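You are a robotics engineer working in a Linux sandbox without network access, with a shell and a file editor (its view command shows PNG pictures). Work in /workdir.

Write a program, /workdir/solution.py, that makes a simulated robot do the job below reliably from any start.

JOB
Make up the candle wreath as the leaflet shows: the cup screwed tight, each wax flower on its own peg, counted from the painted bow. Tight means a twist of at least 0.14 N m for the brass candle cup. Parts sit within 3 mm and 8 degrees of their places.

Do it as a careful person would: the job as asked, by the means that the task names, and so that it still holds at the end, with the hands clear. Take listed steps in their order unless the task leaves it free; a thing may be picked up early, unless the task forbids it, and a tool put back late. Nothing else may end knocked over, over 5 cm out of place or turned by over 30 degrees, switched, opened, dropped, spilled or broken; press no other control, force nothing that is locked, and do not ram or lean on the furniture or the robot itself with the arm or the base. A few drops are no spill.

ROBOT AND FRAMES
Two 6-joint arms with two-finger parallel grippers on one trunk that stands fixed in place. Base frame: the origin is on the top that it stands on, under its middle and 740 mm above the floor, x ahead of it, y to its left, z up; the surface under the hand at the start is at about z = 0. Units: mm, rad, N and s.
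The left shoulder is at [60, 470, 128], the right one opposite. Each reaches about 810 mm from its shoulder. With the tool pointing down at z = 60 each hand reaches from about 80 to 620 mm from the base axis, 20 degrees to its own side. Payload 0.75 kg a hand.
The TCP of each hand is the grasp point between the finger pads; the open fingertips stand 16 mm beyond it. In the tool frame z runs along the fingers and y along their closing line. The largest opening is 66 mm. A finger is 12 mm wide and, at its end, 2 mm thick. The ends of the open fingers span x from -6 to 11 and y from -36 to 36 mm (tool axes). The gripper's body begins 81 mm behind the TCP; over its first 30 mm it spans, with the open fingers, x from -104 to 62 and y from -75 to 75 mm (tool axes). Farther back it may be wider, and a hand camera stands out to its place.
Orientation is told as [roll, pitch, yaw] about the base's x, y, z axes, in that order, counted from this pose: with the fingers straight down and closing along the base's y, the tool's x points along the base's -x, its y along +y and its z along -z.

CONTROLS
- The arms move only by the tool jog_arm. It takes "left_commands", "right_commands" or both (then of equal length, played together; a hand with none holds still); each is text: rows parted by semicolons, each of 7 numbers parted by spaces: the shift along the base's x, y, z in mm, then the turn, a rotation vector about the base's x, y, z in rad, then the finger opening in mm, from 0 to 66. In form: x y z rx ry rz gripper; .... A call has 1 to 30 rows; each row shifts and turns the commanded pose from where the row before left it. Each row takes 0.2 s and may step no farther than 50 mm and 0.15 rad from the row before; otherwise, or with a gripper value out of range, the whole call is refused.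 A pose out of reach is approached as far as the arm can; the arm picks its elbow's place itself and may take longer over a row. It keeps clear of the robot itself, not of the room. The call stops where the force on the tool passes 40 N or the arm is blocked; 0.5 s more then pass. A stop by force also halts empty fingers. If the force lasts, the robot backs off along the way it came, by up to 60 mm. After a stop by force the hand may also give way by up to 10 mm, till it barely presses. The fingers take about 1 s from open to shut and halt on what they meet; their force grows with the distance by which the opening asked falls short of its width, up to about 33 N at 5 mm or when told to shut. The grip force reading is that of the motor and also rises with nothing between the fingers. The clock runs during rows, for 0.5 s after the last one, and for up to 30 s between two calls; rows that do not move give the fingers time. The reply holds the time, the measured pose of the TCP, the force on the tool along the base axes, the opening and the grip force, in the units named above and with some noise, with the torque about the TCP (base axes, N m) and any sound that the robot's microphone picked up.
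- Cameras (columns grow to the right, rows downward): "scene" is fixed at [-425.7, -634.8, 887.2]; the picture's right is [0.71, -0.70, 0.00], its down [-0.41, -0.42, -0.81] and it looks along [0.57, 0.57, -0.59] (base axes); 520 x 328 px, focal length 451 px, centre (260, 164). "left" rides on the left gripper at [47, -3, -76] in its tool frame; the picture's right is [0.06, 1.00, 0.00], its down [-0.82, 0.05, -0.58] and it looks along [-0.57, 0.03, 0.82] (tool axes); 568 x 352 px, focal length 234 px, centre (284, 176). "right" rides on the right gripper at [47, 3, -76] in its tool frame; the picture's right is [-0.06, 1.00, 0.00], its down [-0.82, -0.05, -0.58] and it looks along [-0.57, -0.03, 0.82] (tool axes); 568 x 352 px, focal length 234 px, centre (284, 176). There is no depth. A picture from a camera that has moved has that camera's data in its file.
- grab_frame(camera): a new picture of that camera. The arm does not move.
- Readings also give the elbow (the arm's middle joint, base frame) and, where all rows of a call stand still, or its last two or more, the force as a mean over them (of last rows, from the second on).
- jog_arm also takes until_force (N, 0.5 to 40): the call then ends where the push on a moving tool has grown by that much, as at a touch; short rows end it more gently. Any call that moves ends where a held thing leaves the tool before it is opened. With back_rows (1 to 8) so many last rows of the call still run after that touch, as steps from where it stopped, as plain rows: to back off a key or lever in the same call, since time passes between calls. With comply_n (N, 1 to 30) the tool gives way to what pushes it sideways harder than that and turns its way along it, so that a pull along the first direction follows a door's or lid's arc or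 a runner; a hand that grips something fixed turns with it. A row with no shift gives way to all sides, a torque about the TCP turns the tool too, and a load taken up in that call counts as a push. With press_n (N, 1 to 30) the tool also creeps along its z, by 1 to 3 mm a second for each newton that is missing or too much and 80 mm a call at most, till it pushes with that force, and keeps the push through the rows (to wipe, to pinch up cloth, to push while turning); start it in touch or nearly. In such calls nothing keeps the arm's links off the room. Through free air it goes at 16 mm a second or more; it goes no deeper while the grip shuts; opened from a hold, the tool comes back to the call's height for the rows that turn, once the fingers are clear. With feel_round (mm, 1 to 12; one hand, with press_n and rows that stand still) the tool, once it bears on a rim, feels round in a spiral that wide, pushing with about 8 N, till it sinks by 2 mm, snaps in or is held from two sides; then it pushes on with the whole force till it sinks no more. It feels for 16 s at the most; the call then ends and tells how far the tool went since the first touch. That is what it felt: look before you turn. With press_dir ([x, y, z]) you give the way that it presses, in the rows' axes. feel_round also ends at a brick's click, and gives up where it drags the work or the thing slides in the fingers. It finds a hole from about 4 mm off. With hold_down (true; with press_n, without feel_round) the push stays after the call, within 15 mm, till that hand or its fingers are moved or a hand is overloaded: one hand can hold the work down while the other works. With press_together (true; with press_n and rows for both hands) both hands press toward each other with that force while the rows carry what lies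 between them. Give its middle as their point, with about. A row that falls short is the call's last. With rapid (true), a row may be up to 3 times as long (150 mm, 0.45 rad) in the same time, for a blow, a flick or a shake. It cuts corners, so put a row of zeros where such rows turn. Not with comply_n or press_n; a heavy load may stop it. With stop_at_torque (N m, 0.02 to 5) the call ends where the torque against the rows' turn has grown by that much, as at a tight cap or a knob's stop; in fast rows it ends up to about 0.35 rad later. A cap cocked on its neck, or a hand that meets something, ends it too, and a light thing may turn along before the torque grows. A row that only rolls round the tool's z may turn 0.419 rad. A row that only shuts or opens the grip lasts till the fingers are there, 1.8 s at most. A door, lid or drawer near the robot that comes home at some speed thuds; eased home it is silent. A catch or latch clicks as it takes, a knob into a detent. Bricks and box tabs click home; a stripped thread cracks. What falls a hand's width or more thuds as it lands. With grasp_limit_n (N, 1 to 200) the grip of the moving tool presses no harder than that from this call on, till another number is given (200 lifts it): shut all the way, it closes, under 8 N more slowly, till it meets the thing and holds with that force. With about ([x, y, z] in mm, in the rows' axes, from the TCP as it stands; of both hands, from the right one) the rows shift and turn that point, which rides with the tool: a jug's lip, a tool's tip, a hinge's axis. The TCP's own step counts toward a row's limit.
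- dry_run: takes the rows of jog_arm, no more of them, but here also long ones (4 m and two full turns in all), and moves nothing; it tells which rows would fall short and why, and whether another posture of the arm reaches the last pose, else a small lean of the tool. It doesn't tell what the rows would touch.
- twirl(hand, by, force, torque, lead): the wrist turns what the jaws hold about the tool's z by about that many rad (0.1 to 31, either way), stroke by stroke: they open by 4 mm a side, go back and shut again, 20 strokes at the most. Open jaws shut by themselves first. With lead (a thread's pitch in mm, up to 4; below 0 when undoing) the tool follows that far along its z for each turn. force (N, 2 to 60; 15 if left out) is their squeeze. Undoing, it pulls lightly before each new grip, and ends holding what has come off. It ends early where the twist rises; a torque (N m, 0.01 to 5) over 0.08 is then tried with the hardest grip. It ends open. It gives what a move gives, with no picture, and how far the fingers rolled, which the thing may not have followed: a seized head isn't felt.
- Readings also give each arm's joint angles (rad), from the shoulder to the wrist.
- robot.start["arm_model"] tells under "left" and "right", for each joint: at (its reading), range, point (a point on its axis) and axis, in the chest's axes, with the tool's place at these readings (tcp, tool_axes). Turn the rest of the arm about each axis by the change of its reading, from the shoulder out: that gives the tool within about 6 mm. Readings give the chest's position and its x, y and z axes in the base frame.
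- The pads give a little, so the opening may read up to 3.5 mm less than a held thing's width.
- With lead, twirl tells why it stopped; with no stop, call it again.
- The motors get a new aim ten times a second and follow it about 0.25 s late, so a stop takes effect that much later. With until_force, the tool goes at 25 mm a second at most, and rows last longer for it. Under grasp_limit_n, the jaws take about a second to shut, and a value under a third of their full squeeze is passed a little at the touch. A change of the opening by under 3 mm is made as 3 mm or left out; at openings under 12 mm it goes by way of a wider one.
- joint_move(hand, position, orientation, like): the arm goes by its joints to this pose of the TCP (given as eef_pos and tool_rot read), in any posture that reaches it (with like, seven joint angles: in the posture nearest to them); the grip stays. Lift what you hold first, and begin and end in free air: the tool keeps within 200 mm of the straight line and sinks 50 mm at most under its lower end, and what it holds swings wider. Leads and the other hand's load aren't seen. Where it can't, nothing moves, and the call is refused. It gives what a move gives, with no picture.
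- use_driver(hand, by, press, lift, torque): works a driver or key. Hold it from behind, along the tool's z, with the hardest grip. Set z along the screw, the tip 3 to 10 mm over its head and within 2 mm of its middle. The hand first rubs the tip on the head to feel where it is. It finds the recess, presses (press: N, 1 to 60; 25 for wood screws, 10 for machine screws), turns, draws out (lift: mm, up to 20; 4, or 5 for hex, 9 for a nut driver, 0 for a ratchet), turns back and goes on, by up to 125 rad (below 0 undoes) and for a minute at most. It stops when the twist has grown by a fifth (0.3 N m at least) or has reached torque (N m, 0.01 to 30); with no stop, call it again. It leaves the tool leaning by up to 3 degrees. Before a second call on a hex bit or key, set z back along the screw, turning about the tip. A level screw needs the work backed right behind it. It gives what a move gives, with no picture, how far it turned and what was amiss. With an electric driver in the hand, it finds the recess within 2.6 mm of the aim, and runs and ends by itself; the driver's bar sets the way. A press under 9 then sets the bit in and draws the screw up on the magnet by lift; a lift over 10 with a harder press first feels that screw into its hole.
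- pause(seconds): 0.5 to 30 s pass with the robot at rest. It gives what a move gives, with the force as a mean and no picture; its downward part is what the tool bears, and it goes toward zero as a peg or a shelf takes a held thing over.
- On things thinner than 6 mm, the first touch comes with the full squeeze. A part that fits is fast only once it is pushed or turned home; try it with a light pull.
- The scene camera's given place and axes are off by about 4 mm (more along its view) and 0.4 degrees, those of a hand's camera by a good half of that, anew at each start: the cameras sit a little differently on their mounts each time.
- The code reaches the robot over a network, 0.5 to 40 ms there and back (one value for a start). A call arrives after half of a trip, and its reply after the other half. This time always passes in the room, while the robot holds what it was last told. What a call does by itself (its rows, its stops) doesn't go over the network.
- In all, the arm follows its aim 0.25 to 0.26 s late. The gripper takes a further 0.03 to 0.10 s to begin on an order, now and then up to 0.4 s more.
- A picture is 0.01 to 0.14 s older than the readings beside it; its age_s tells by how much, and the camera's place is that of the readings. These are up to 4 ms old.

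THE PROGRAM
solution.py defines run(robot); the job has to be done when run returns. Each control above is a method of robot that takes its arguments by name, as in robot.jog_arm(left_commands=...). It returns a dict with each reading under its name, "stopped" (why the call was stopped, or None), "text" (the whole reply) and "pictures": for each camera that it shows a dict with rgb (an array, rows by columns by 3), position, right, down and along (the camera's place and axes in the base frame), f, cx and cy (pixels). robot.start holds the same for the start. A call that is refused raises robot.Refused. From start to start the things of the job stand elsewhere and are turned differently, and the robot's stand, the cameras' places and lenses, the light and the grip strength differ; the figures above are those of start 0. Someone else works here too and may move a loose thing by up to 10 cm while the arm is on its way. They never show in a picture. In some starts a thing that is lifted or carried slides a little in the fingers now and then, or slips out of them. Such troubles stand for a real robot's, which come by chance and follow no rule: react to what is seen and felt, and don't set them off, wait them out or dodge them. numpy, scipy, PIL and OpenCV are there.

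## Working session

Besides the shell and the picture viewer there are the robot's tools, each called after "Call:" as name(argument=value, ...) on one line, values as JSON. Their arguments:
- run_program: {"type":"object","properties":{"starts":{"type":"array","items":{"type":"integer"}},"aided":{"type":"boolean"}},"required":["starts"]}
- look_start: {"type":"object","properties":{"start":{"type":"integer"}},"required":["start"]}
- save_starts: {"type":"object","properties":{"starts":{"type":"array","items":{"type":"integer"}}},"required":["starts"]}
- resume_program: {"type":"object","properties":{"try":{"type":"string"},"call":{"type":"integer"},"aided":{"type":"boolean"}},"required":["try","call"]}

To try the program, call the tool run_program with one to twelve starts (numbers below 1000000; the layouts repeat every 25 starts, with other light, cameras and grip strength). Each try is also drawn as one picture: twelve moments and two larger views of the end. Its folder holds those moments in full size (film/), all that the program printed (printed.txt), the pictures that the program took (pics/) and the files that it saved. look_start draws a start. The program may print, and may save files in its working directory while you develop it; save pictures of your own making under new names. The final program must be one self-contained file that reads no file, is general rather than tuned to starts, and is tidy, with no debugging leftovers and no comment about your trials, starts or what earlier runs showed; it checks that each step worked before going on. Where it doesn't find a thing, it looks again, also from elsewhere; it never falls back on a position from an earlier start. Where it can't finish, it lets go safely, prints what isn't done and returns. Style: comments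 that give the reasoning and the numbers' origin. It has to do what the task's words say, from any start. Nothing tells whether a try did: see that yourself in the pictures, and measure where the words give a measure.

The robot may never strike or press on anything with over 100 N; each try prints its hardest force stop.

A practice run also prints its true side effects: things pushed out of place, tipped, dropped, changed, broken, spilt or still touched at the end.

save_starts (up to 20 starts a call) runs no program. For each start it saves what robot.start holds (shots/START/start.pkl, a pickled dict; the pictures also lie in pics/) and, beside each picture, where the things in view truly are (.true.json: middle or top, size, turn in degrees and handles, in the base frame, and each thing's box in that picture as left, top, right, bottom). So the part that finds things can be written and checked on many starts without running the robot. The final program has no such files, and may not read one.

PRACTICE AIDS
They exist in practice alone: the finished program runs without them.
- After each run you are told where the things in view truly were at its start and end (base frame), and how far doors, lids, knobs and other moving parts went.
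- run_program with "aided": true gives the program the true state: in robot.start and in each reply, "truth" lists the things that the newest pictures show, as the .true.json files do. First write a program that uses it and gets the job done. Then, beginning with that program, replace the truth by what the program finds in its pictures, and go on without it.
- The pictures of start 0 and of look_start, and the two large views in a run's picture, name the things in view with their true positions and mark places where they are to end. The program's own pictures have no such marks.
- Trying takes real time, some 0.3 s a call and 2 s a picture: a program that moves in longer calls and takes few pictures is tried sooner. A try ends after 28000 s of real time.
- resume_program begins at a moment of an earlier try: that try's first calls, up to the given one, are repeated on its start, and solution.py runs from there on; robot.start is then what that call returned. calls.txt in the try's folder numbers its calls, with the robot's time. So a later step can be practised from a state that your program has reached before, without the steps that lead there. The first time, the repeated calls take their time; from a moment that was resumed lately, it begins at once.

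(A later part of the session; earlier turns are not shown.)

```bash
cd /workdir; cat src/a_geom.py src/b_things.py src/c_view.py
```

```text
"""Makes up the candle wreath in the leaflet's order: the brass cup is screwed onto the board's stud,
the nine wax flowers go on their pegs, then the drip ring goes on the cup and the candle into it.

The arms' readings are some mm and degrees off, while the chamfers of pegs and bores catch a part from
about 2.5 mm. So each arm is first calibrated against the board's pegs, and each part and each seat is
then measured with the hand's camera from the posture in which the hand will meet it. Every step is
checked by height, grip width, torque or picture. One that fails raises Setback; the job then looks
at what has become of things and tries anew.

Units are mm, rad, N and N m. A pose is a 4 x 4 matrix, in the base frame unless said otherwise.
"""

import itertools
from contextlib import suppress
from functools import cached_property

import cv2
import numpy as np
from scipy.spatial.transform import Rotation

HANDS = ("left", "right")
UP = np.array([0.0, 0.0, 1.0])
TOOL_DOWN = np.diag([-1.0, 1.0, -1.0])  # the tool's axes at roll = pitch = yaw = 0


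# ------------------------------------------------------------------ geometry

def turn(vector):
    return Rotation.from_rotvec(vector).as_matrix()


def turn_vector(matrix):
    return Rotation.from_matrix(matrix).as_rotvec()


def about(axis, angle):
    """Rotation about the x (0), y (1) or z (2) axis."""
    c, s = np.cos(angle), np.sin(angle)
    i, j = (axis + 1) % 3, (axis + 2) % 3
    m = np.eye(3)
    m[i, i], m[j, j], m[i, j], m[j, i] = c, c, -s, s
    return m


def frame(rotation, position):
    m = np.eye(4)
    m[:3, :3], m[:3, 3] = rotation, position
    return m


def shifted(pose, shift):
    return frame(pose[:3, :3], pose[:3, 3] + shift)


def inverse(pose):
    return frame(pose[:3, :3].T, -pose[:3, :3].T @ pose[:3, 3])


def carry(pose, points):
    """Points given in a pose's frame, in the outer frame."""
    return np.asarray(points, float) @ pose[:3, :3].T + pose[:3, 3]


def gap(pose, goal):
    """Shift and rotation vector, in the outer frame's axes, from pose to goal."""
    return np.r_[goal[:3, 3] - pose[:3, 3], turn_vector(goal[:3, :3] @ pose[:3, :3].T)]


def nudged(pose, step):
    """The pose after a step of the kind that `gap` gives."""
    return frame(turn(step[3:]) @ pose[:3, :3], pose[:3, 3] + step[:3])


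def level_pose(x, y, yaw, z=0.0):
    return frame(about(2, yaw), [x, y, z])


def place_of(pose):
    """(x, y, yaw) of a level pose."""
    return np.r_[pose[:2, 3], np.arctan2(pose[1, 0], pose[0, 0])]


def tool_pose(position, yaw, lean=0.0):
    """Fingers down, closing line level. The camera looks toward the heading `yaw`;
    a positive lean tips the fingers that way too, so the wrist stays behind."""
    return frame(about(2, yaw) @ about(1, -lean) @ TOOL_DOWN, position)


def yaw_and_lean(pose):
    yaw = np.arctan2(-pose[0, 1], pose[1, 1])
    along = about(2, -yaw) @ pose[:3, 2]
    return yaw, np.arctan2(along[0], -along[2])


def wrap(angle):
    return (angle + np.pi) % (2 * np.pi) - np.pi


def circle(radius, z=0.0, count=24):
    a = np.linspace(0, 2 * np.pi, count, endpoint=False)
    return np.c_[radius * np.cos(a), radius * np.sin(a), np.full(count, z)]


def flat(vector):
    """A vector's length as seen from above."""
    return float(np.hypot(vector[0], vector[1]))


def corner_angle(a, b, opposite):
    """The angle between sides a and b of a triangle."""
    return np.arccos(np.clip((a**2 + b**2 - opposite**2) / (2 * a * b), -1, 1))


class Linkage:
    """One arm in closed form: waist, shoulder, elbow and a roll-pitch-roll wrist."""

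    def __init__(self, start, hand):
        model = start["arm_model"][hand]
        points = np.array(model["point"]) + start["chest position"]
        tcp = np.array(model["tcp"]) + start["chest position"]
        self.shoulder = points[1]
        self.upper = np.linalg.norm(points[3] - points[1])
        self.fore = np.linalg.norm(points[5] - points[3])
        self.hand = np.linalg.norm(tcp - points[5])
        # Entry 2 of the model is a joint that this arm lacks. The pitch joints' zeros
        # differ from those used here; the roll joints' ranges are symmetric.
        used = [0, 1, 3, 4, 5, 6]
        here = self.joints(frame(np.array(model["tool_axes"]).T, tcp))
        zero = (here - np.array(model["at"])[used]) * [0, 1, 1, 0, 1, 0]
        self.limits = np.array(model["range"])[used, 1] + zero  # the upper ones

    def stretch(self, pose):
        """Distance from the shoulder to the wrist."""
        return np.linalg.norm(pose[:3, 3] - self.hand * pose[:3, 2] - self.shoulder)

    def joints(self, pose):
        x, y, z = pose[:3, 3] - self.hand * pose[:3, 2] - self.shoulder
        waist, out = np.arctan2(y, x), np.hypot(x, y)
        far = min(np.hypot(out, z), self.upper + self.fore - 1e-3)
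        shoulder = np.arctan2(out, z) - corner_angle(far, self.upper, self.fore)
        elbow = np.pi / 2 - corner_angle(self.upper, self.fore, far)
        forearm = about(2, waist) @ about(1, shoulder + elbow)
        m = forearm.T @ np.c_[pose[:3, 2], pose[:3, 1], -pose[:3, 0]]
        return np.array([waist, shoulder, elbow, np.arctan2(m[1, 0], -m[2, 0]),
                         np.arccos(np.clip(m[0, 0], -1, 1)), np.arctan2(m[0, 1], m[0, 2])])

    def pose(self, q):
        forearm = about(2, q[0]) @ about(1, q[1] + q[2])
        wrist = self.shoulder + about(2, q[0]) @ about(1, q[1]) @ UP * self.upper + forearm[:, 0] * self.fore
        m = forearm @ about(0, q[3]) @ about(1, q[4]) @ about(0, q[5])
        return frame(np.c_[-m[:, 2], m[:, 1], m[:, 0]], wrist + m[:, 0] * self.hand)


# ------------------------------------------------------------------ the kit
# Its sizes and colours are measured from close pictures of the things themselves.

class Kind:
    """A kind of part, as a body of revolution. `profile` lists (radius, height) from the foot up,
    `grip` is the TCP's height over the foot, and `colour` is (red, yellow) as View counts them.
    Turned parts have `rims`: the circles (radius, height) that show as edges from above."""

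    def __init__(self, name, profile, grip, colour, rims=()):
        self.name, self.rims, self.grip, self.colour = name, rims, grip, np.array(colour)
        self.radius, self.height = np.max(profile, axis=0)
        self.outline = np.concatenate([circle(radius, z) for radius, z in profile])
        self.face = self.height * (1.0 if rims else 0.6)  # the height of what shows from above
        # 10 mm a side leave room for aiming; on the wreath the neighbours allow about half of that.
        self.opening, self.release = min(66.0, 2 * self.radius + 20), min(66.0, 2 * self.radius + 11)


# The fingertips stand 16 mm beyond the TCP, so a grip of 20 holds a low part with 4 mm to spare under them.
ROSE = Kind("rose", [(16.3, 0), (19.4, 25), (17.6, 30), (7, 39.5)], 20.0, (0.76, -0.42))
PEONY = Kind("peony", [(16.1, 0), (19.2, 14), (18, 20), (5.5, 31.5)], 20.0, (0.02, -0.79))
SUCCULENT = Kind("succulent", [(15.4, 0), (17.5, 12), (17, 15), (4.5, 29.5)], 20.0, (-0.56, 0.13))
DAISY = Kind("daisy", [(16.7, 0), (19.5, 13), (18.9, 16), (6, 20.5)], 20.0, (0.26, 0.24))
BLOSSOM = Kind("blossom", [(13.7, 0), (17.6, 10), (17.4, 20), (6, 23.5)], 20.0, (-0.59, -0.61))
CUP = Kind("cup", [(10, 0), (23, 10), (23, 26)], 24.0, (0.10, 0.42), [(22.7, 25), (19.5, 23), (19.3, 13)])
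RING = Kind("drip ring", [(29, 0), (29, 12)], 19.5, (-0.18, -0.32), [(28.8, 11), (19.6, 10.5), (19.4, 0)])
CANDLE = Kind("candle", [(19, 0), (19, 68)], 50.0, (-0.14, -0.17), [(19, 66), (17.3, 68.5)])
STUD = Kind("stud", [(3, 0), (3, 9)], 0.0, (0, 0), [(2.8, 8)])
RING_BORE, WICK = 19.5, 10.0
FLOWERS = (ROSE, PEONY, SUCCULENT, DAISY, BLOSSOM)
KINDS = FLOWERS + (CUP, RING, CANDLE)

# The board's frame has its origin on its top at the stud, and x toward the painted bow.
BOARD_TOP, BOARD_RADIUS, PEG_HEIGHT = 20.0, 104.0, 9.0
PEG_ANGLES = np.radians(38.0 + 35.5 * np.arange(9))
PEGS = np.c_[77.1 * np.cos(PEG_ANGLES), 77.1 * np.sin(PEG_ANGLES), np.zeros(9)]
PEG_MIDDLE = UP * 4.3  # from a chamfered peg's foot to the middle of its outline
BOW = np.array([(r * np.cos(a), r * np.sin(a), 0) for r in (76, 82, 88) for a in (-0.16, -0.08, 0, 0.08, 0.16)])

# The leaflet's frame has its origin in the middle of its front edge, and x toward its back.
LEAFLET_HALF, LEAFLET_DEPTH, LEAFLET_TOP, LEAFLET_SLANT = 210.0, 193.0, 265.0, np.radians(30.0)


class Seat:
    """Where a part's foot belongs in the board's frame. It meets its peg or bore `entry` mm higher.
    It counts as down within `slack`: a good half of the lowest step on which it could hang."""

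    def __init__(self, name, kind, place, entry, slack):
        self.name, self.kind, self.place, self.entry, self.slack = name, kind, np.array(place, float), entry, slack


# The flowers as the leaflet shows them, counter-clockwise from the bow as seen from above.
PEG_SEATS = [Seat(f"{kind.name} on peg {k + 1}", kind, PEGS[k], PEG_HEIGHT, 5.0) for k, kind in enumerate(
    (ROSE, SUCCULENT, PEONY, DAISY, SUCCULENT, ROSE, BLOSSOM, SUCCULENT, PEONY))]
CUP_SEAT = Seat("cup on the stud", CUP, (0, 0, 4.0), 5.0, 3.2)  # on the thread's start, four turns from home
RING_SEAT = Seat("drip ring on the cup", RING, (0, 0, 26.5), 0.0, 7.0)
CANDLE_SEAT = Seat("candle in the cup", CANDLE, (0, 0, 15.0), 23.5, 7.5)  # the cup's rim is 11.5 mm up
SEATS = [CUP_SEAT, *PEG_SEATS, RING_SEAT, CANDLE_SEAT]


class Part:
    """A loose part. Its credit grows with each picture that shows it, and falls with each that should."""

    def __init__(self, kind, foot, credit=1.0):
        self.kind, self.foot, self.credit = kind, np.array(foot, float), credit


class Room:
    """What is known to stand on the table, and how near the arm comes to it."""

    # The robot's own pedestals as upright cylinders (x, y, radius, top), and the top of its camera pole.
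    PEDESTALS = [(0, 0, 45, 60), (60, 470, 110, 45), (60, 470, 75, 200), (60, -470, 110, 45), (60, -470, 75, 200)]
    POLE = np.array([-175.0, 0.0, 575.0])
    CLUTTER = 225.0  # over the display stands on the right of the table, which are 215 mm high

    def __init__(self):
        self.board = self.leaflet = None  # their poses
        self.loose, self.fitted = [], []  # parts, and seats that have theirs
        self.refuted = []  # parts that a close look didn't bear out
        self.handled = False  # until a part has been lifted, none can have fallen on the board
        self.left, self.right = 575.0, -300.0  # the work area's y, short of the wall and the stands
        self.swing = 0.0  # the hand's preferred yaw; it changes so that an approach that failed isn't just repeated

    def foot(self, seat):
        return carry(self.board, seat.place)

    def wanted(self, kind):
        return sum(seat.kind is kind and seat not in self.fitted for seat in SEATS)

    def missing(self, kind):
        return self.wanted(kind) > sum(part.kind is kind for part in self.loose)

    def forget(self, part):
        self.loose = [other for other in self.loose if other is not part]

    def widen(self, foot, margin):
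        """Where a part lies there is room for a hand; beyond, a wall or tall things may stand."""
        self.left, self.right = max(self.left, foot[1] + margin), min(self.right, foot[1] - margin)

    def on_table(self, foot):
        """Where a part can lie: not behind the table's edge, among the stands or on the robot."""
        return (foot[0] > -15 and min(-430, self.right) < foot[1] < max(750, self.left)
                and all(flat(foot[:2] - post[:2]) > post[2] for post in np.array(self.PEDESTALS)))

    @property
    def cruise(self):
        """The height at which fingertips and load pass 14 mm over the candle, wherever that stands."""
        return CANDLE.height + WICK + 14 + (self.foot(CANDLE_SEAT)[2] if CANDLE_SEAT in self.fitted else 0)

    def posts(self, without=None):
        """Everything round, but for one part or seat, as upright cylinders."""
        parts = [part for part in self.loose if part is not without]
        posts = list(self.PEDESTALS)
        if self.board is not None:
            parts += [Part(seat.kind, self.foot(seat)) for seat in self.fitted if seat is not without]
            posts.append((*self.board[:2, 3], BOARD_RADIUS, BOARD_TOP - 8))  # fingertips are meant to come close
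            posts += [(*self.foot(seat)[:2], 4, BOARD_TOP + PEG_HEIGHT) for seat in PEG_SEATS if seat is not without]
        posts += [(*part.foot[:2], part.kind.radius, part.foot[2] + part.kind.height) for part in parts]
        return np.array(posts)

    def clearance(self, points, posts):
        """The least distance from these points to anything."""
        x, y, z = points.T
        aside = np.hypot(x[:, None] - posts[:, 0], y[:, None] - posts[:, 1]) - posts[:, 2]
        along = np.clip(points @ self.POLE / (self.POLE @ self.POLE), 0, 1)
        distances = [np.maximum(aside, z[:, None] - posts[:, 3]),
                     np.linalg.norm(points - np.outer(along, self.POLE), axis=1) - 35,
                     self.left - y, np.maximum(y - self.right, z - self.CLUTTER)]
        if self.leaflet is not None:
            x, y, z = carry(inverse(self.leaflet), points).T
            face = z * np.sin(LEAFLET_SLANT) - x * np.cos(LEAFLET_SLANT)
            outside = np.max([face, x - LEAFLET_DEPTH, np.abs(y) - LEAFLET_HALF, z - LEAFLET_TOP], axis=0)
            distances.append(outside - 5)  # its place is known to about that
        return min(distance.min(initial=np.inf) for distance in distances)


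# ------------------------------------------------------------------ pictures

def camera_pose(picture):
    axes = Rotation.from_matrix(np.c_[picture["right"], picture["down"], picture["along"]]).as_matrix()
    return frame(axes, picture["position"])


def blur(image, sigma):
    return cv2.GaussianBlur(np.asarray(image, np.float32), (0, 0), sigma)


def between(image, low, high):
    return (image > low) & (image < high)


class View:
    """A picture, where it was taken from, and its colours.

    Colours are log ratios less those of the table's wood in the same picture:
    red = ln(R/G), yellow = ln(G/B), light = ln(brightness). That cancels exposure
    and colour cast, and shadows change only `light`. Grey lies at about (-0.2, -0.4)."""

    def __init__(self, picture, pose):
        self.pose = pose
        self.focal = picture["f"]
        self.middle = np.array([picture["cx"], picture["cy"]]) - 0.5  # pixel centres at whole numbers
        rgb = blur(picture["rgb"], 0.6) + 8  # 8 keeps the grain of dark pixels in bounds
        red, yellow = np.log(rgb[..., 0] / rgb[..., 1]), np.log(rgb[..., 1] / rgb[..., 2])
        light = np.log(rgb.mean(2))
        wood = between(red, 0.05, 0.45) & between(yellow, 0.25, 0.65) & (light > 4.3)  # under any cast
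        if wood.sum() < 500:
            wood[:] = True
        self.red, self.yellow, self.light = (c - np.median(c[wood]) for c in (red, yellow, light))
        self.free = np.ones(light.shape, np.uint8)  # 0 where the hand or its load is in the way
        # A hand's view also has the joints' readings, the tool's pose, and `free` with the load left in.
        self.joints = self.tool = self.past_fingers = None

    def project(self, points):
        local = (np.asarray(points, float) - self.pose[:3, 3]) @ self.pose[:3, :3]
        return self.middle + self.focal * local[..., :2] / np.maximum(local[..., 2:], 1.0)

    def on_plane(self, pixels, z):
        """Where the rays through these pixels meet the level plane at height z."""
        pixels = np.asarray(pixels, float)
        rays = np.concatenate([(pixels - self.middle) / self.focal, np.ones_like(pixels[..., :1])], -1)
        rays = rays @ self.pose[:3, :3].T
        return self.pose[:3, 3] + rays * (z - self.pose[2, 3]) / np.minimum(rays[..., 2:], -1e-3)

    def scale(self, points):
        """Pixels for each mm at these points."""
        return self.focal / np.maximum((points - self.pose[:3, 3]) @ self.pose[:3, 2], 1.0)

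    def slant(self, points):
        """How far from straight down the camera sees these points, in rad."""
        x, y, z = (self.pose[:3, 3] - points).T
        return np.arctan2(np.hypot(x, y), z)

    def plain(self, points, slant=0.87):
        """Near and steep enough for a part to show its shape: 20 pixels across, within 50 degrees."""
        return (self.scale(points) > 0.5) & (self.slant(points) < slant)

    def sample(self, image, points):
        """The image at a list or a table of points in space; 0 outside the picture."""
        at = np.clip(self.project(points), -9, 9999).astype(np.float32).reshape(-1, np.shape(points)[-2], 2)
        values = cv2.remap(np.asarray(image, np.float32), at[..., 0], at[..., 1], cv2.INTER_LINEAR)
        return values.reshape(np.shape(points)[:-1])

    def share(self, points):
        """The share of these points that is in free view."""
        return self.sample(self.free, points).mean()

    def shape(self, points, margin=0):
        """Mask of the convex outline of the points, widened by `margin` pixels."""
        mask = np.zeros_like(self.free)
        at = np.clip(self.project(points), -20000, 20000).astype(np.float32)
        cv2.fillConvexPoly(mask, np.round(cv2.convexHull(at) * 16).astype(np.int32), 1, shift=4)
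        return cv2.dilate(mask, np.ones((2 * margin + 1,) * 2, np.uint8)) > 0

    def hide(self, points, margin):
        self.free[self.shape(points, margin)] = 0

    def wood(self):
        return np.hypot(self.red, self.yellow) < 0.17

    def green(self):
        return -self.red + 0.4 * self.yellow > 0.25

    def white(self):
        return between(self.red, -0.36, 0.05) & between(self.yellow, -0.55, -0.14) & (self.light > -0.4)

    def grey(self, lightest):
        return between(self.red, -0.4, 0.1) & between(self.yellow, -0.7, -0.1) & (self.light < lightest)

    def bow(self):
        return self.grey(-0.25)  # its sheen can make the dark paint nearly as light as wood

    def coloured(self, kind):
        """The pixels that have this kind's colour."""
        if kind in (RING, CANDLE):  # both are pale: about half of the way from wood to their colour, or more
            paler = 0.6 * self.red + 0.8 * self.yellow < 0.45 * kind.colour @ [0.6, 0.8]
            return paler & (self.light > -0.45) & (np.hypot(self.red + 0.15, self.yellow + 0.25) < 0.25)
        if kind is CUP:  # brass mirrors the lamp
            return (self.nearest == KINDS.index(kind)) | (self.light > 0.1) & ~self.wood()
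        return self.nearest == KINDS.index(kind)

    @cached_property
    def nearest(self):
        """For each pixel the nearest colour among the flowers', the cup's, wood and grey."""
        colours = [kind.colour for kind in FLOWERS + (CUP,)] + [(0, 0), (-0.2, -0.4)]
        return np.argmin([(self.red - red) ** 2 + (self.yellow - yellow) ** 2 for red, yellow in colours], axis=0)

    @cached_property
    def edges(self):
        """How much more brightness and colour change along each of four directions (k * 45 degrees)
        than across it. It is levelled off, so that faint edges count too."""
        slopes = [[cv2.Sobel(blur(channel, 0.6), cv2.CV_32F, dx, 1 - dx) for dx in (1, 0)]
                  for channel in (self.light, self.red, self.yellow)]
        along = [np.log1p(np.sqrt(sum((x * np.cos(a) + y * np.sin(a)) ** 2 for x, y in slopes)) / 0.3)
                 for a in np.arange(4) * np.pi / 4]
        return [np.float32(along[k] - along[k - 2] / 2) for k in range(4)]
```

```bash
cd /workdir; cat src/d_find.py src/e_arm.py
```

```text
# ------------------------------------------------------------------ finding things
# A fit by colour agrees by 1 at best and by about 0 where the thing isn't, so its limits lie near 0.5.
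# A fit of rims has a strength of about 1.3 on the cup, 1.6 on the ring, and 0.6 to 1.2 on the pale candle.

def best_fit(model, guess, span, step):
    """Searches (x, y, yaw) within `span` of `guess` for the place where a model fits best. The model
    lists (view, points, evidence); evidence is an image that is positive where such a point may lie.
    The search starts at `step` (mm, rad) and halves it three times. Returns place and score."""
    step, span = np.array([step[0], step[0], step[1]]), np.array(span, float)
    best = (np.array(guess, float), -np.inf)
    for _ in range(4):
        x, y, yaws = (c + s * np.arange(-round(h / s), round(h / s) + 1) for c, h, s in zip(best[0], span, step))
        shifts = np.array([(a, b, 0) for a in x for b in y])
        for yaw in yaws:
            for some in np.array_split(shifts, len(shifts) // 2000 + 1):
                score = sum(view.sample(evidence, some[:, None] + points @ about(2, yaw).T).mean(1)
                            for view, points, evidence in model)
                if score.max() > best[1]:
                    best = (np.r_[some[score.argmax(), :2], yaw], float(score.max()))
        span, step = step * (span > 0), step / 2
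    return best


def leaflet_point(across, up):
    """A point of the leaflet's face, `up` mm along its slant."""
    return up * np.sin(LEAFLET_SLANT), across, up * np.cos(LEAFLET_SLANT)


def leaflet_shape(view, room):
    """The leaflet's pixels. It pictures all the parts, so nothing is looked for there."""
    if room.leaflet is None:
        return np.zeros(view.free.shape, bool)
    corners = [corner for y in (-LEAFLET_HALF, LEAFLET_HALF) for corner in (
        (0, y, 0), leaflet_point(y, LEAFLET_TOP / np.cos(LEAFLET_SLANT)), (LEAFLET_DEPTH, y, 0))]
    return view.shape(carry(room.leaflet, corners), 2)


def find_leaflet(views, guess, span):
    """Its white lower margin and ends, with bare table before and beside them. A view that
    misses its ends can't place it lengthwise, so all views are fitted together."""
    margin = np.array([leaflet_point(y, up) for y in np.linspace(-205, 205, 24) for up in (4, 12)])
    ends = np.array([leaflet_point(y, up) for y in (-205, -195, 195, 205) for up in np.linspace(4, 60, 4)])
    before = np.array([(x, y, 0) for y in np.linspace(-230, 230, 24) for x in (-4, -14)])
    beside = np.array([(x, y, 0) for y in (-226, -216, 216, 226) for x in (-4, 2, 8)])
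    model = []
    for view in views:
        free = view.free * ~view.grey(-0.5)  # the robot is dark grey
        paper, table = (np.float32((2.0 * mask - 1) * free) for mask in (view.white(), view.wood()))
        model += [(view, margin, paper), (view, ends, paper), (view, before, table), (view, beside, table)]
    return level_pose(*best_fit(model, guess, span, (8.0, 0.05))[0])


def find_board(view, room, guess, span):
    """The painted garland on plain wood, with the dark bow, the bare pegs and the parts fitted so far.
    Returns (x, y, yaw), how well it agrees, and how much of it is in view."""
    free = np.float32(view.free * ~leaflet_shape(view, room))
    wood, green, white = view.wood(), view.green(), view.white()
    garland = np.concatenate([circle(r, 0, 48) @ about(2, r) for r in (71, 77.5, 84)])  # staggered
    bare = np.concatenate([circle(r, 0, 20) for r in (50, 102)])
    marks = [(BOW, 0.4, view.bow())]  # (points, weight, evidence); the whole garland weighs 1
    for seat in PEG_SEATS + [CUP_SEAT]:
        if seat in room.fitted:
            garland = garland[np.linalg.norm(garland - seat.place, axis=1) > 24]
            face = circle(seat.kind.radius - 3, seat.kind.face, 12) + seat.place
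            marks.append((face, 0.15, view.coloured(seat.kind)))
        elif seat is not CUP_SEAT:
            marks.append((circle(2.5, 0, 6) + PEG_MIDDLE + seat.place, 0.05, white))
    if len(garland):
        marks.append((garland, len(garland) / 144, 1.4 * green - 0.4 * wood))
    model = [(view, points + UP * BOARD_TOP, np.float32(weight * image * free)) for points, weight, image in marks]
    model.append((view, bare + UP * BOARD_TOP, -free * green))
    place, score = best_fit(model, guess, span, (8.0, 0.1))
    if span[2] >= np.pi:  # the pegs fit nearly as well one pitch on, so the yaw is searched again in small steps
        place, score = best_fit(model, place, (4, 4, np.pi), (2.0, 0.025))
    seen = [view.sample(free, carry(level_pose(*place, BOARD_TOP), points)).mean() for points, _, _ in marks]
    weights = [weight for _, weight, _ in marks]
    return place, score / max(np.dot(weights, seen), 0.2), np.average(seen, weights=weights)


def find_pegs(view, feet, gate):
    """Which of the pegs at these feet show as white blobs within `gate` mm. Returns numbers and pixels."""
    count, labels, stats, middles = cv2.connectedComponentsWithStats(np.uint8(view.white()), connectivity=4)
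    cut = np.r_[0, labels[view.free == 0], labels[[0, -1]].ravel(), labels[:, [0, -1]].ravel()]
    whole = np.setdiff1d(np.arange(count), cut)
    numbers, pixels = [], []
    for k, (at, scale) in enumerate(zip(view.project(feet + PEG_MIDDLE), view.scale(feet + PEG_MIDDLE))):
        size = stats[whole, cv2.CC_STAT_AREA] / scale**2  # a peg shows 50 to 110 mm^2
        miss = np.where(between(size, 35, 170), np.linalg.norm(middles[whole] - at, axis=1) / scale, np.inf)
        if miss.min(initial=np.inf) < gate:
            numbers.append(k)
            pixels.append(middles[whole[miss.argmin()]])
    return np.array(numbers, int), np.array(pixels).reshape(-1, 2)


def match_part(view, kind, foot, span=6.0):
    """Slides a part's outline over the mask of its colour. Returns its foot there,
    how well it agrees, and how much of it is in view."""
    inside = view.shape(kind.outline + foot)
    around = view.shape(kind.outline * [1.35, 1.35, 1] + foot, 1) & ~inside
    if kind in (RING, CANDLE):  # only their tops are reliably pale
        inside = view.shape(circle(kind.radius, kind.height) + foot)
    if kind is RING:
        hole = view.shape(circle(RING_BORE, kind.height) + foot)
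        inside, around = inside & ~hole, around | hole & view.shape(circle(RING_BORE) + foot)
    if inside.sum() < 12 or around.sum() < 12:
        return foot, 0.0, 0.0
    evidence, model = (2 * np.float32(view.coloured(kind)) - 1) * view.free, []
    for mask, image in ((inside, evidence), (around, -evidence)):
        pixels = np.argwhere(mask)[::mask.sum() // 700 + 1, ::-1]  # 700 of them are plenty
        model.append((view, view.on_plane(pixels, foot[2] + kind.face) - foot * [1, 1, 0], image))
    place, _ = best_fit(model, (*foot[:2], 0), (span, span, 0), (span / 2, 1))
    agreed = [view.sample(image, points + place).mean() for _, points, image in model]
    seen = [view.share(points + place) for _, points, _ in model]
    framed = np.all(np.abs(view.project(kind.outline + foot) - view.middle) < view.middle + 2, axis=1).mean()
    return np.r_[place[:2], foot[2]], np.mean(agreed / np.maximum(seen, 0.1)), min(seen[0], seen[1] + 0.1) * framed


def rim_points(view, kind, foot):
    """The points of a part's rims that the camera can see, from the part's foot."""
    eye, points = view.pose[:3, 3] - foot, []
    bore = min(radius for radius, _ in kind.rims)
    for radius, z in kind.rims:
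        rim = circle(radius, z, 72)
        mouth = rim + (eye - rim) * (kind.height - 3 - z) / (eye[2] - z)  # where its rays leave a bore
        points.append(rim[(z > kind.height - 4) | (np.hypot(mouth[:, 0], mouth[:, 1]) < bore)])
    points = np.concatenate(points)
    return points[view.sample(cv2.erode(view.free, np.ones((5, 5)), borderValue=0), points + foot) > 0.99]


def fit_rims(view, kind, foot, span):
    """Slides a part's rims over the picture's edges. Returns its foot there and their mean strength."""
    for reach in (span, 0.5):
        points = rim_points(view, kind, foot)
        if len(points) < 40:  # a good half of one rim
            return foot, 0.0
        x, y = (view.project(foot + points + np.cross(UP, points) / 100) - view.project(foot + points)).T
        normals = np.round(np.arctan2(x, -y) / (np.pi / 4)) % 4
        model = [(view, points[normals == k] + UP * foot[2], view.edges[k] * view.free * np.mean(normals == k))
                 for k in range(4) if np.any(normals == k)]
        place, strength = best_fit(model, (*foot[:2], 0), (reach, reach, 0), (0.5, 1))
        foot = np.r_[place[:2], foot[2]]
    return foot, strength


def shows_rims(view, kind, foot):
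    """Floor, wall and marble are pale too, and the candle's top may shine like the cup.
    A turned part stands on wood or garland, and has its rims."""
    ground = circle(kind.radius + 14) + foot
    wood = view.sample((view.wood() | view.green()) * view.free, ground).mean()
    return wood > 0.5 * view.share(ground) and fit_rims(view, kind, foot, 6.0)[1] > (0.65 if kind is CANDLE else 1.1)


def find_parts(view, kind, z):
    """The feet of the parts of this kind that clearly stand at height z in this view."""
    _, _, stats, middles = cv2.connectedComponentsWithStats(np.uint8(view.coloured(kind)) * view.free)
    least, feet = 0.8 if kind in (RING, CANDLE) else 0.6, []  # many things are pale
    for area, middle in zip(stats[1:, cv2.CC_STAT_AREA], view.on_plane(middles[1:], z + kind.face)):
        if view.plain(middle) and 0.2 < area / (np.pi * (kind.radius * view.scale(middle)) ** 2) < 4:
            foot = match_part(view, kind, np.r_[middle[:2], z], 16.0)[0]
            foot, agreement, share = match_part(view, kind, foot)
            if share > 0.6 and agreement > least and (not kind.rims or shows_rims(view, kind, foot)):
                feet.append(foot)
    return feet


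def measure_part(view, kind, foot):
    """The foot of a part that is known to a few mm, from a close view, and how well it agrees."""
    if kind.rims:
        return fit_rims(view, kind, foot, 7.0)
    return match_part(view, kind, match_part(view, kind, foot, 8.0)[0], 2.0)[:2]


def measure_in_depth(above, beside, kind, foot):
    """The same, with its height, for a part that was measured from above and is now between the fingers.
    The size of its rims tells that; for a flower it is where the two sights cross."""
    first, second = (ray / ray[2] for ray in (foot + UP * kind.face - view.pose[:3, 3] for view in (above, beside)))
    if not kind.rims:
        seeming, agreement = measure_part(beside, kind, foot)
        apart = second - first
        return foot + first * np.clip((foot - seeming) @ apart / (apart @ apart), -6, 6), agreement
    for depths, span in ((np.arange(-8, 9, 2), 5.0), (np.arange(-1.5, 1.6, 0.5), 1.0)):
        fits = [fit_rims(beside, kind, foot + second * depth, span) for depth in depths]
        foot, strength = max(fits, key=lambda fit: fit[1])
    return foot, strength


def find_seat(view, board, seat):
    """The seat's place, measured on what takes the part: peg, stud, cup or ring. None if that doesn't show."""
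    place = carry(board, seat.place)
    if seat in PEG_SEATS:
        _, pixels = find_pegs(view, place[None], 12)  # a quarter of the way to the next peg
        return view.on_plane(pixels[0], place[2] + PEG_MIDDLE[2]) - PEG_MIDDLE if len(pixels) else None
    kind, height = {CUP_SEAT: (STUD, 0), RING_SEAT: (CUP, 0), CANDLE_SEAT: (RING, RING_SEAT.place[2])}[seat]
    foot, strength = fit_rims(view, kind, board[:3, 3] + UP * height, 9.0)
    return np.r_[foot[:2], place[2]] if strength > 0.5 else None


class Calibration:
    """Kalman filter for what makes the readings untrue, together with the board's place, against which
    they are measured. The state holds, for each arm, six joint zeros and six errors of the camera's
    mount, and then the board's x, y and yaw."""

    # Spreads before the first look: the zeros add up to the stated 2 to 6 degrees at the hand,
    # and a hand camera's mount is off by a good half of 4 mm and 0.4 degrees.
    ARM = np.r_[np.radians([1.2, 0.6, 0.6, 2.5, 1.7, 2.5]), [2.0, 2.0, 2.7], np.radians([0.25] * 3)]
    BOARD = np.array([40.0, 40.0, 0.3])
    JITTER = np.array([0.25] * 3 + [0.002] * 3)  # what the model leaves unexplained in one picture's pose
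    NOISE = 0.3  # of a blob's middle, in pixels

    def __init__(self):
        self.begin(np.zeros(3))

    def begin(self, place):
        self.state = np.r_[np.zeros(24), place]
        self.spread = np.diag(np.r_[self.ARM, self.ARM, self.BOARD] ** 2)

    @property
    def place(self):
        return self.state[24:]

    def linearised(self, arm, view, numbers, state):
        """Where these pegs would show under a state, how that changes with the state, and its noise."""
        def predict(x):  # the state, followed by the picture's jitter
            view.pose = nudged(arm.camera(view.joints, x), x[27:])
            return view.project(carry(level_pose(*x[24:27], BOARD_TOP), PEGS[numbers] + PEG_MIDDLE)).ravel()

        x = np.r_[state, np.zeros(6)]
        here = predict(x)
        slope = np.array([(predict(x + step) - here) / 1e-4 for step in np.eye(33) * 1e-4]).T
        view.pose = arm.camera(view.joints, self.state)
        noise = (slope[:, 27:] * self.JITTER**2) @ slope[:, 27:].T + self.NOISE**2 * np.eye(len(here))
        return here, slope[:, :27], noise

    def information(self, arm, view, numbers):
        """What a picture of these pegs would add to the inverse of the spread."""
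        _, slope, noise = self.linearised(arm, view, numbers, self.state)
        return slope.T @ np.linalg.solve(noise, slope)

    def learn(self, arm, view, numbers, pixels):
        """Takes in the pegs of one picture, less the odd ones. False if fewer than five agree with what is known."""
        while len(numbers) >= 5:
            state = self.state
            for _ in range(4):
                here, slope, noise = self.linearised(arm, view, numbers, state)
                news = pixels.ravel() - here + slope @ (state - self.state)
                weight = np.linalg.inv(slope @ self.spread @ slope.T + noise)
                gain = self.spread @ slope.T @ weight
                state = self.state + gain @ news
            odd = (np.abs(weight @ news) / np.sqrt(np.diag(weight))).reshape(-1, 2).max(1)  # in spreads
            if odd.max() < 3.5 and news @ weight @ news < 80:  # chance gives about 2 for each peg
                self.state, self.spread = state, self.spread - gain @ slope @ self.spread
                view.pose = arm.camera(view.joints, self.state)
                return True
            numbers, pixels = (np.delete(a, odd.argmax(), axis=0) for a in (numbers, pixels))
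        return False


# ------------------------------------------------------------------ the arms

def finger_points(opening, side):
    """One finger in the tool's frame: a pyramid that widens from its tip, as the hand's camera shows it."""
    return np.array([(2 + across * (5 + 0.32 * up), side * (opening / 2 + outer * (3 + 0.42 * up)), 16 - up)
                     for up in (0, 5, 10, 15, 20, 26, 32, 40, 50, 62, 75) for across in (-1, 0, 1) for outer in (0, 1)])


# The gripper's body with its camera, in the stated sizes, and the wrist behind it.
BODY = np.array([(x, side * y, z) for z in (-81, -130) for side in (-1, 1)
                 for x, y in ((-104, 0), (-104, 35), (-75, 55), (-45, 75), (0, 75), (45, 75), (62, 25), (62, 0))]
                + list(circle(45, -220, 8)))
OPEN = 66.0
STILL = np.zeros(6)  # a row that doesn't move


def hand_points(opening):
    return np.r_[finger_points(opening, 1), finger_points(opening, -1), BODY]


class Setback(Exception):
    """A step didn't work. The job then makes the hand safe, looks again and tries anew."""


class Load:
    """A part in the fingers, and the seat that it is meant for. It is measured while it still stands:
    that gives its foot in the tool's frame, and the tool's lean at which it is upright."""

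    def __init__(self, seat, planned, view, foot):
        self.seat, self.kind, self.planned = seat, seat.kind, planned  # the lean that was planned
        self.lean = yaw_and_lean(view.tool)[1]
        axes = tool_pose([0, 0, 0], 0, self.lean)[:3, :3].T  # on lifting, it lines up with the pads
        self.foot = carry(inverse(view.tool), foot + UP * self.kind.face) - axes[:, 2] * self.kind.face
        self.outline = carry(frame(axes, self.foot), self.kind.outline)
        self.tries = 3  # at its seat, before it is put aside and taken up anew

    def tool_pose(self, foot, yaw):
        pose = tool_pose(foot, yaw, self.lean)
        return shifted(pose, -pose[:3, :3] @ self.foot)


class Arm:
    """Moves one arm to true poses, allowing for its joints' zeros and friction."""

    # How far each joint trails its command while it turns, in rad (half its dead band at a reversal).
    TRAIL = np.array([0.003, 0.009, 0.006, 0.0012, 0.0028, 0.0025])
    REACH = 600.0  # from shoulder to wrist; the straight arm has 606

    def __init__(self, robot, hand, calibration):
        self.robot, self.hand, self.calibration = robot, hand, calibration
        self.side = 1 if hand == "left" else -1
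        self.slots = slice(0, 12) if hand == "left" else slice(12, 24)  # in the calibration's state
        self.link = Linkage(robot.start, hand)
        self.trail = np.zeros(6)
        self.opening = OPEN  # as asked for
        self.load = None
        self.parked = False
        self.take(robot.start)
        self.aim = self.reading[:3, :3]  # the commanded orientation
        self.mount = inverse(self.reading) @ camera_pose(robot.start["pictures"][hand])

    def take(self, reply):
        self.reply = reply
        rotation = Rotation.from_euler("xyz", reply[self.hand + "_tool_rot"]).as_matrix() @ TOOL_DOWN
        self.reading = frame(rotation, reply[self.hand + "_eef_pos"])
        self.joints = self.link.joints(self.reading)
        self.width = reply[self.hand + "_width"]

    @property
    def zeros(self):
        return self.calibration.state[self.slots][:6]

    @property
    def pose(self):
        """Where the tool truly is."""
        return self.link.pose(self.joints + self.zeros)

    @property
    def shape(self):
        hand = hand_points(max(self.width, self.opening))
        return np.r_[hand, self.load.outline] if self.load else hand

    @property
    def twist(self):
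        """The last joint's torque, its own friction included."""
        return -float(self.reading[:3, 2] @ self.reply[self.hand + "_wrist_torque"])

    def holds(self, kind):
        """The pads give up to 3.5 mm, and a flower's petals make it a little uneven."""
        return self.opening == 0 and abs(self.width + 1.5 - 2 * kind.radius) < 5

    # ---- its camera

    def lens(self, state):
        """The camera's pose in the tool's frame under a state of the calibration."""
        return nudged(self.mount, state[self.slots][6:])

    def camera(self, joints, state):
        return self.link.pose(joints + state[self.slots][:6]) @ self.lens(state)

    def view(self, picture):
        """A picture from this hand's camera as it stands."""
        view = View(picture, self.camera(self.joints, self.calibration.state))
        view.joints, view.tool = self.joints, self.pose
        return self.masked(view, self.width, 2)

    def blank(self):
        """A view in the tool's frame, to foresee what a pose will show."""
        view = View(self.robot.start["pictures"][self.hand], self.mount)
        view.tool = np.eye(4)
        return self.masked(view, self.width if self.load else OPEN, 8)

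    def masked(self, view, width, margin):
        for side in (-1, 1):
            view.hide(carry(view.tool, finger_points(width, side)), margin)
        view.past_fingers = view.free.copy()
        if self.load:
            view.hide(carry(view.tool, self.load.outline), margin + 5)
        return view

    def sight(self, row):
        """The ray through this row of the picture's middle, in the camera's frame."""
        picture = self.robot.start["pictures"][self.hand]
        return np.array([0, (row - picture["cy"]) / picture["f"], 1])

    def lookout(self, pose, target, rise, row):
        """The pose `rise` mm higher, shifted so that the target shows in this row of the picture."""
        camera = shifted(pose, UP * rise) @ self.lens(self.calibration.state)
        ray = camera[:3, :3] @ self.sight(row)
        return shifted(pose, UP * rise + target - camera[:3, 3] - ray * (target[2] - camera[2, 3]) / ray[2])

    # ---- its paths
    # They are straight in (heading, radius, height, yaw less heading, lean) about the shoulder.
    # So they swing round the pedestal and keep the wrist's roll within its range.

    def heading(self, point):
        return np.arctan2(point[1] - self.link.shoulder[1], point[0] - self.link.shoulder[0])

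    def polar(self, pose):
        yaw, lean = yaw_and_lean(pose)
        heading = self.heading(pose[:3, 3])
        return np.array([heading, flat(pose[:3, 3] - self.link.shoulder), pose[2, 3], wrap(yaw - heading), lean])

    def within_reach(self, pose, reach=REACH):
        out = about(2, self.heading(pose[:3, 3]))[:, 0]
        for _ in range(4):
            pose = shifted(pose, -out * max(0.0, self.link.stretch(pose) - reach))
        return pose

    def pose_at(self, polar):
        heading, radius, z, yaw, lean = polar
        place = self.link.shoulder * [1, 1, 0] + about(2, heading)[:, 0] * radius + UP * z
        for share in (1, 0.8, 0.6, 0.4, 0.2, 0):  # less lean where the wrist's pitch would end
            pose = self.within_reach(tool_pose(place, heading + yaw, lean * share))
            if self.link.joints(pose)[4] - self.zeros[4] < self.link.limits[4] - 0.05:
                break
        return pose

    def path(self, corners, step=38.0):
        """Poses that are at most `step` mm and 0.13 rad apart, which is well within what a row may do."""
        poses = []
        for start, end in zip(corners, corners[1:]):
            heading, radius, z, yaw, lean = end - start
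            length = np.linalg.norm([heading * max(start[1], end[1]), radius, z])
            count = int(np.ceil(max(length / step, np.hypot(abs(yaw) + abs(heading), lean) / 0.13) - 0.01))
            poses += [self.pose_at(start + (end - start) * (k + 1) / count) for k in range(count)]
        return poses

    def strain(self, pose):
        """0 for an easy posture; 1 near the straight arm, the straight wrist or the end of a joint's range."""
        q = self.link.joints(pose)
        return max(0.0, (self.link.stretch(pose) - 555) / 43, (0.6 - q[4]) / 0.3, (q[4] - 1.9) / 0.22,
                   (abs(q[5]) - 2.5) / 0.35, (q[2] - 1.0) / 0.25, (-0.6 - q[1]) / 0.4)

    def points(self, pose, shape):
        """The hand's shape at this pose, with the elbow's corner, which stands out behind the upper arm."""
        q = self.link.joints(pose)
        elbow = self.link.shoulder + about(2, q[0]) @ about(1, q[1] - 0.2) @ UP * 300
        return np.r_[carry(pose, shape), [elbow + [0, 50, 0]]]  # its side toward the wall

    # ---- moving

    def anchor(self):
        """Rows only ever add to a command that isn't told. A joint move sets it to a known pose."""
        self.aim, self.trail = self.reading[:3, :3], np.zeros(6)
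        self.take(self.robot.joint_move(
            hand=self.hand, position=self.reading[:3, 3].tolist(), like=list(self.reply[self.hand + "_joint angles"]),
            orientation=Rotation.from_matrix(self.aim @ TOOL_DOWN).as_euler("xyz").tolist()))

    def jog(self, rows, **options):
        """Plays rows of shifts and turns, split to the limits of a row and a call. A stop is a setback."""
        counts = [int(max(np.linalg.norm(row[:3]) / 49.5, np.linalg.norm(row[3:]) / 0.148)) + 1 for row in rows]
        rows = [row / count for row, count in zip(rows, counts) for _ in range(count)]
        for first in range(0, len(rows), 30):
            text = "; ".join(" ".join(f"{v:.5f}" for v in (*row, self.opening)) for row in rows[first:first + 30])
            self.take(self.robot.jog_arm(**{self.hand + "_commands": text}, **options))
            for row in rows[first:first + 30]:
                self.aim = turn(row[3:]) @ self.aim
            if self.reply["stopped"]:
                self.trail, self.aim = np.zeros(6), self.reading[:3, :3]  # a stop puts the command where the arm is
                raise Setback(self.reply["stopped"])

    def drive(self, path):
        """Goes through joint readings. Rows add to the command, which leads each joint by its trail,
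        and is tipped against the arm's sag; that tilt turns with the waist, not with the tool."""
        joints, trail, aim, rows = self.joints, self.trail, self.aim, []
        command = self.link.pose(joints + trail)
        sag = about(2, -joints[0]) @ aim @ command[:3, :3].T @ about(2, joints[0])
        for goal in path:
            turning = np.abs(goal - joints) > 0.0005
            trail = np.where(turning, np.sign(goal - joints) * self.TRAIL, trail)
            joints = np.where(turning, goal, joints)
            before, command = frame(aim, command[:3, 3]), self.link.pose(joints + trail)
            aim = about(2, joints[0]) @ sag @ about(2, -joints[0]) @ command[:3, :3]
            rows.append(gap(before, frame(aim, command[:3, 3])))
        self.jog(rows)
        self.trail = np.clip(joints + trail - self.joints, -self.TRAIL, self.TRAIL)

    def follow(self, poses):
        """Goes through true poses and comes to rest."""
        self.drive([self.link.joints(pose) - self.zeros for pose in poses + poses[-1:]] or [self.joints])

    def move(self, goal):
        self.follow(self.path([self.polar(self.pose), self.polar(goal)], step=20.0))

    def move_over(self, goal, height):
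        """Comes to rest that high over the goal, and turned like it to within 1.5 degrees if it can."""
        for _ in range(3):
            self.move(shifted(goal, UP * height))
            if np.linalg.norm(gap(self.pose, goal)[3:]) < 0.026:
                break

    def miss(self, goal, point):
        """The way that a point of the tool still has to go."""
        return carry(goal, point) - carry(self.pose, point)

    def sidestep(self, shift, point):
        """A row that shifts a point of the tool sideways. The heavy joints stick and jump, so a small
        shift is left to the wrist's light ones (to the waist, where the wrist is nearly straight)."""
        if flat(shift) > 4:
            return np.r_[shift[:2], np.zeros(4)]
        q = self.joints + self.zeros
        used = np.eye(6)[[3 if abs(np.sin(q[4])) > 0.5 else 0, 4]]
        lever = np.array([self.miss(self.link.pose(q + joint * 1e-4), point)[:2] / 1e-4 for joint in used])
        turns = np.linalg.solve(lever.T, shift[:2]) @ used
        return gap(self.link.pose(self.joints), self.link.pose(self.joints + turns))

    def roll(self, angle):
        """A row that turns the last joint alone, clockwise as the tool sees it."""
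        return np.r_[0, 0, 0, self.aim[:, 2] * angle]

    def press(self, force, rows, step=STILL, **options):
        """Creeps down until it pushes with that force, and makes a step meanwhile. Returns how far it sank."""
        height, joints = self.pose[2, 3], self.joints
        self.jog([step] + [STILL] * (rows - 1), press_n=force, press_dir=[0, 0, -1], **options)
        turns = self.joints - joints
        self.trail = np.where(np.abs(turns) > 0.002, np.sign(turns) * self.TRAIL, self.trail)
        return height - self.pose[2, 3]

    def lower(self, goal, until, point=(0, 0, 0)):
        """Steers a point of the tool down to `until` mm over its goal, or till it bears with 3 N. Returns its
        height. Joints that keep turning one way trail evenly, so corrections on the way down hold to half a mm."""
        idle = 0  # rows without headway; the joints' friction alone accounts for a few
        while idle < 8 and (miss := self.miss(goal, point))[2] < -until:
            rows = int(np.clip((-miss[2] - until) / 2.5, 1, 4))  # it sinks by about 2 mm in each
            idle = idle + rows if self.press(3, rows, self.sidestep(0.8 * miss, point)) < 0.4 else 0
        return -self.miss(goal, point)[2]

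    def bear(self, force):
        """Presses down until it sinks no more."""
        for _ in range(6):
            if self.press(force, 6) < 0.6:
                break

    def grip(self, opening):
        self.opening = min(OPEN, opening)
        self.jog([STILL])

    def let_go(self, opening):
        self.load = None
        self.grip(opening)
```

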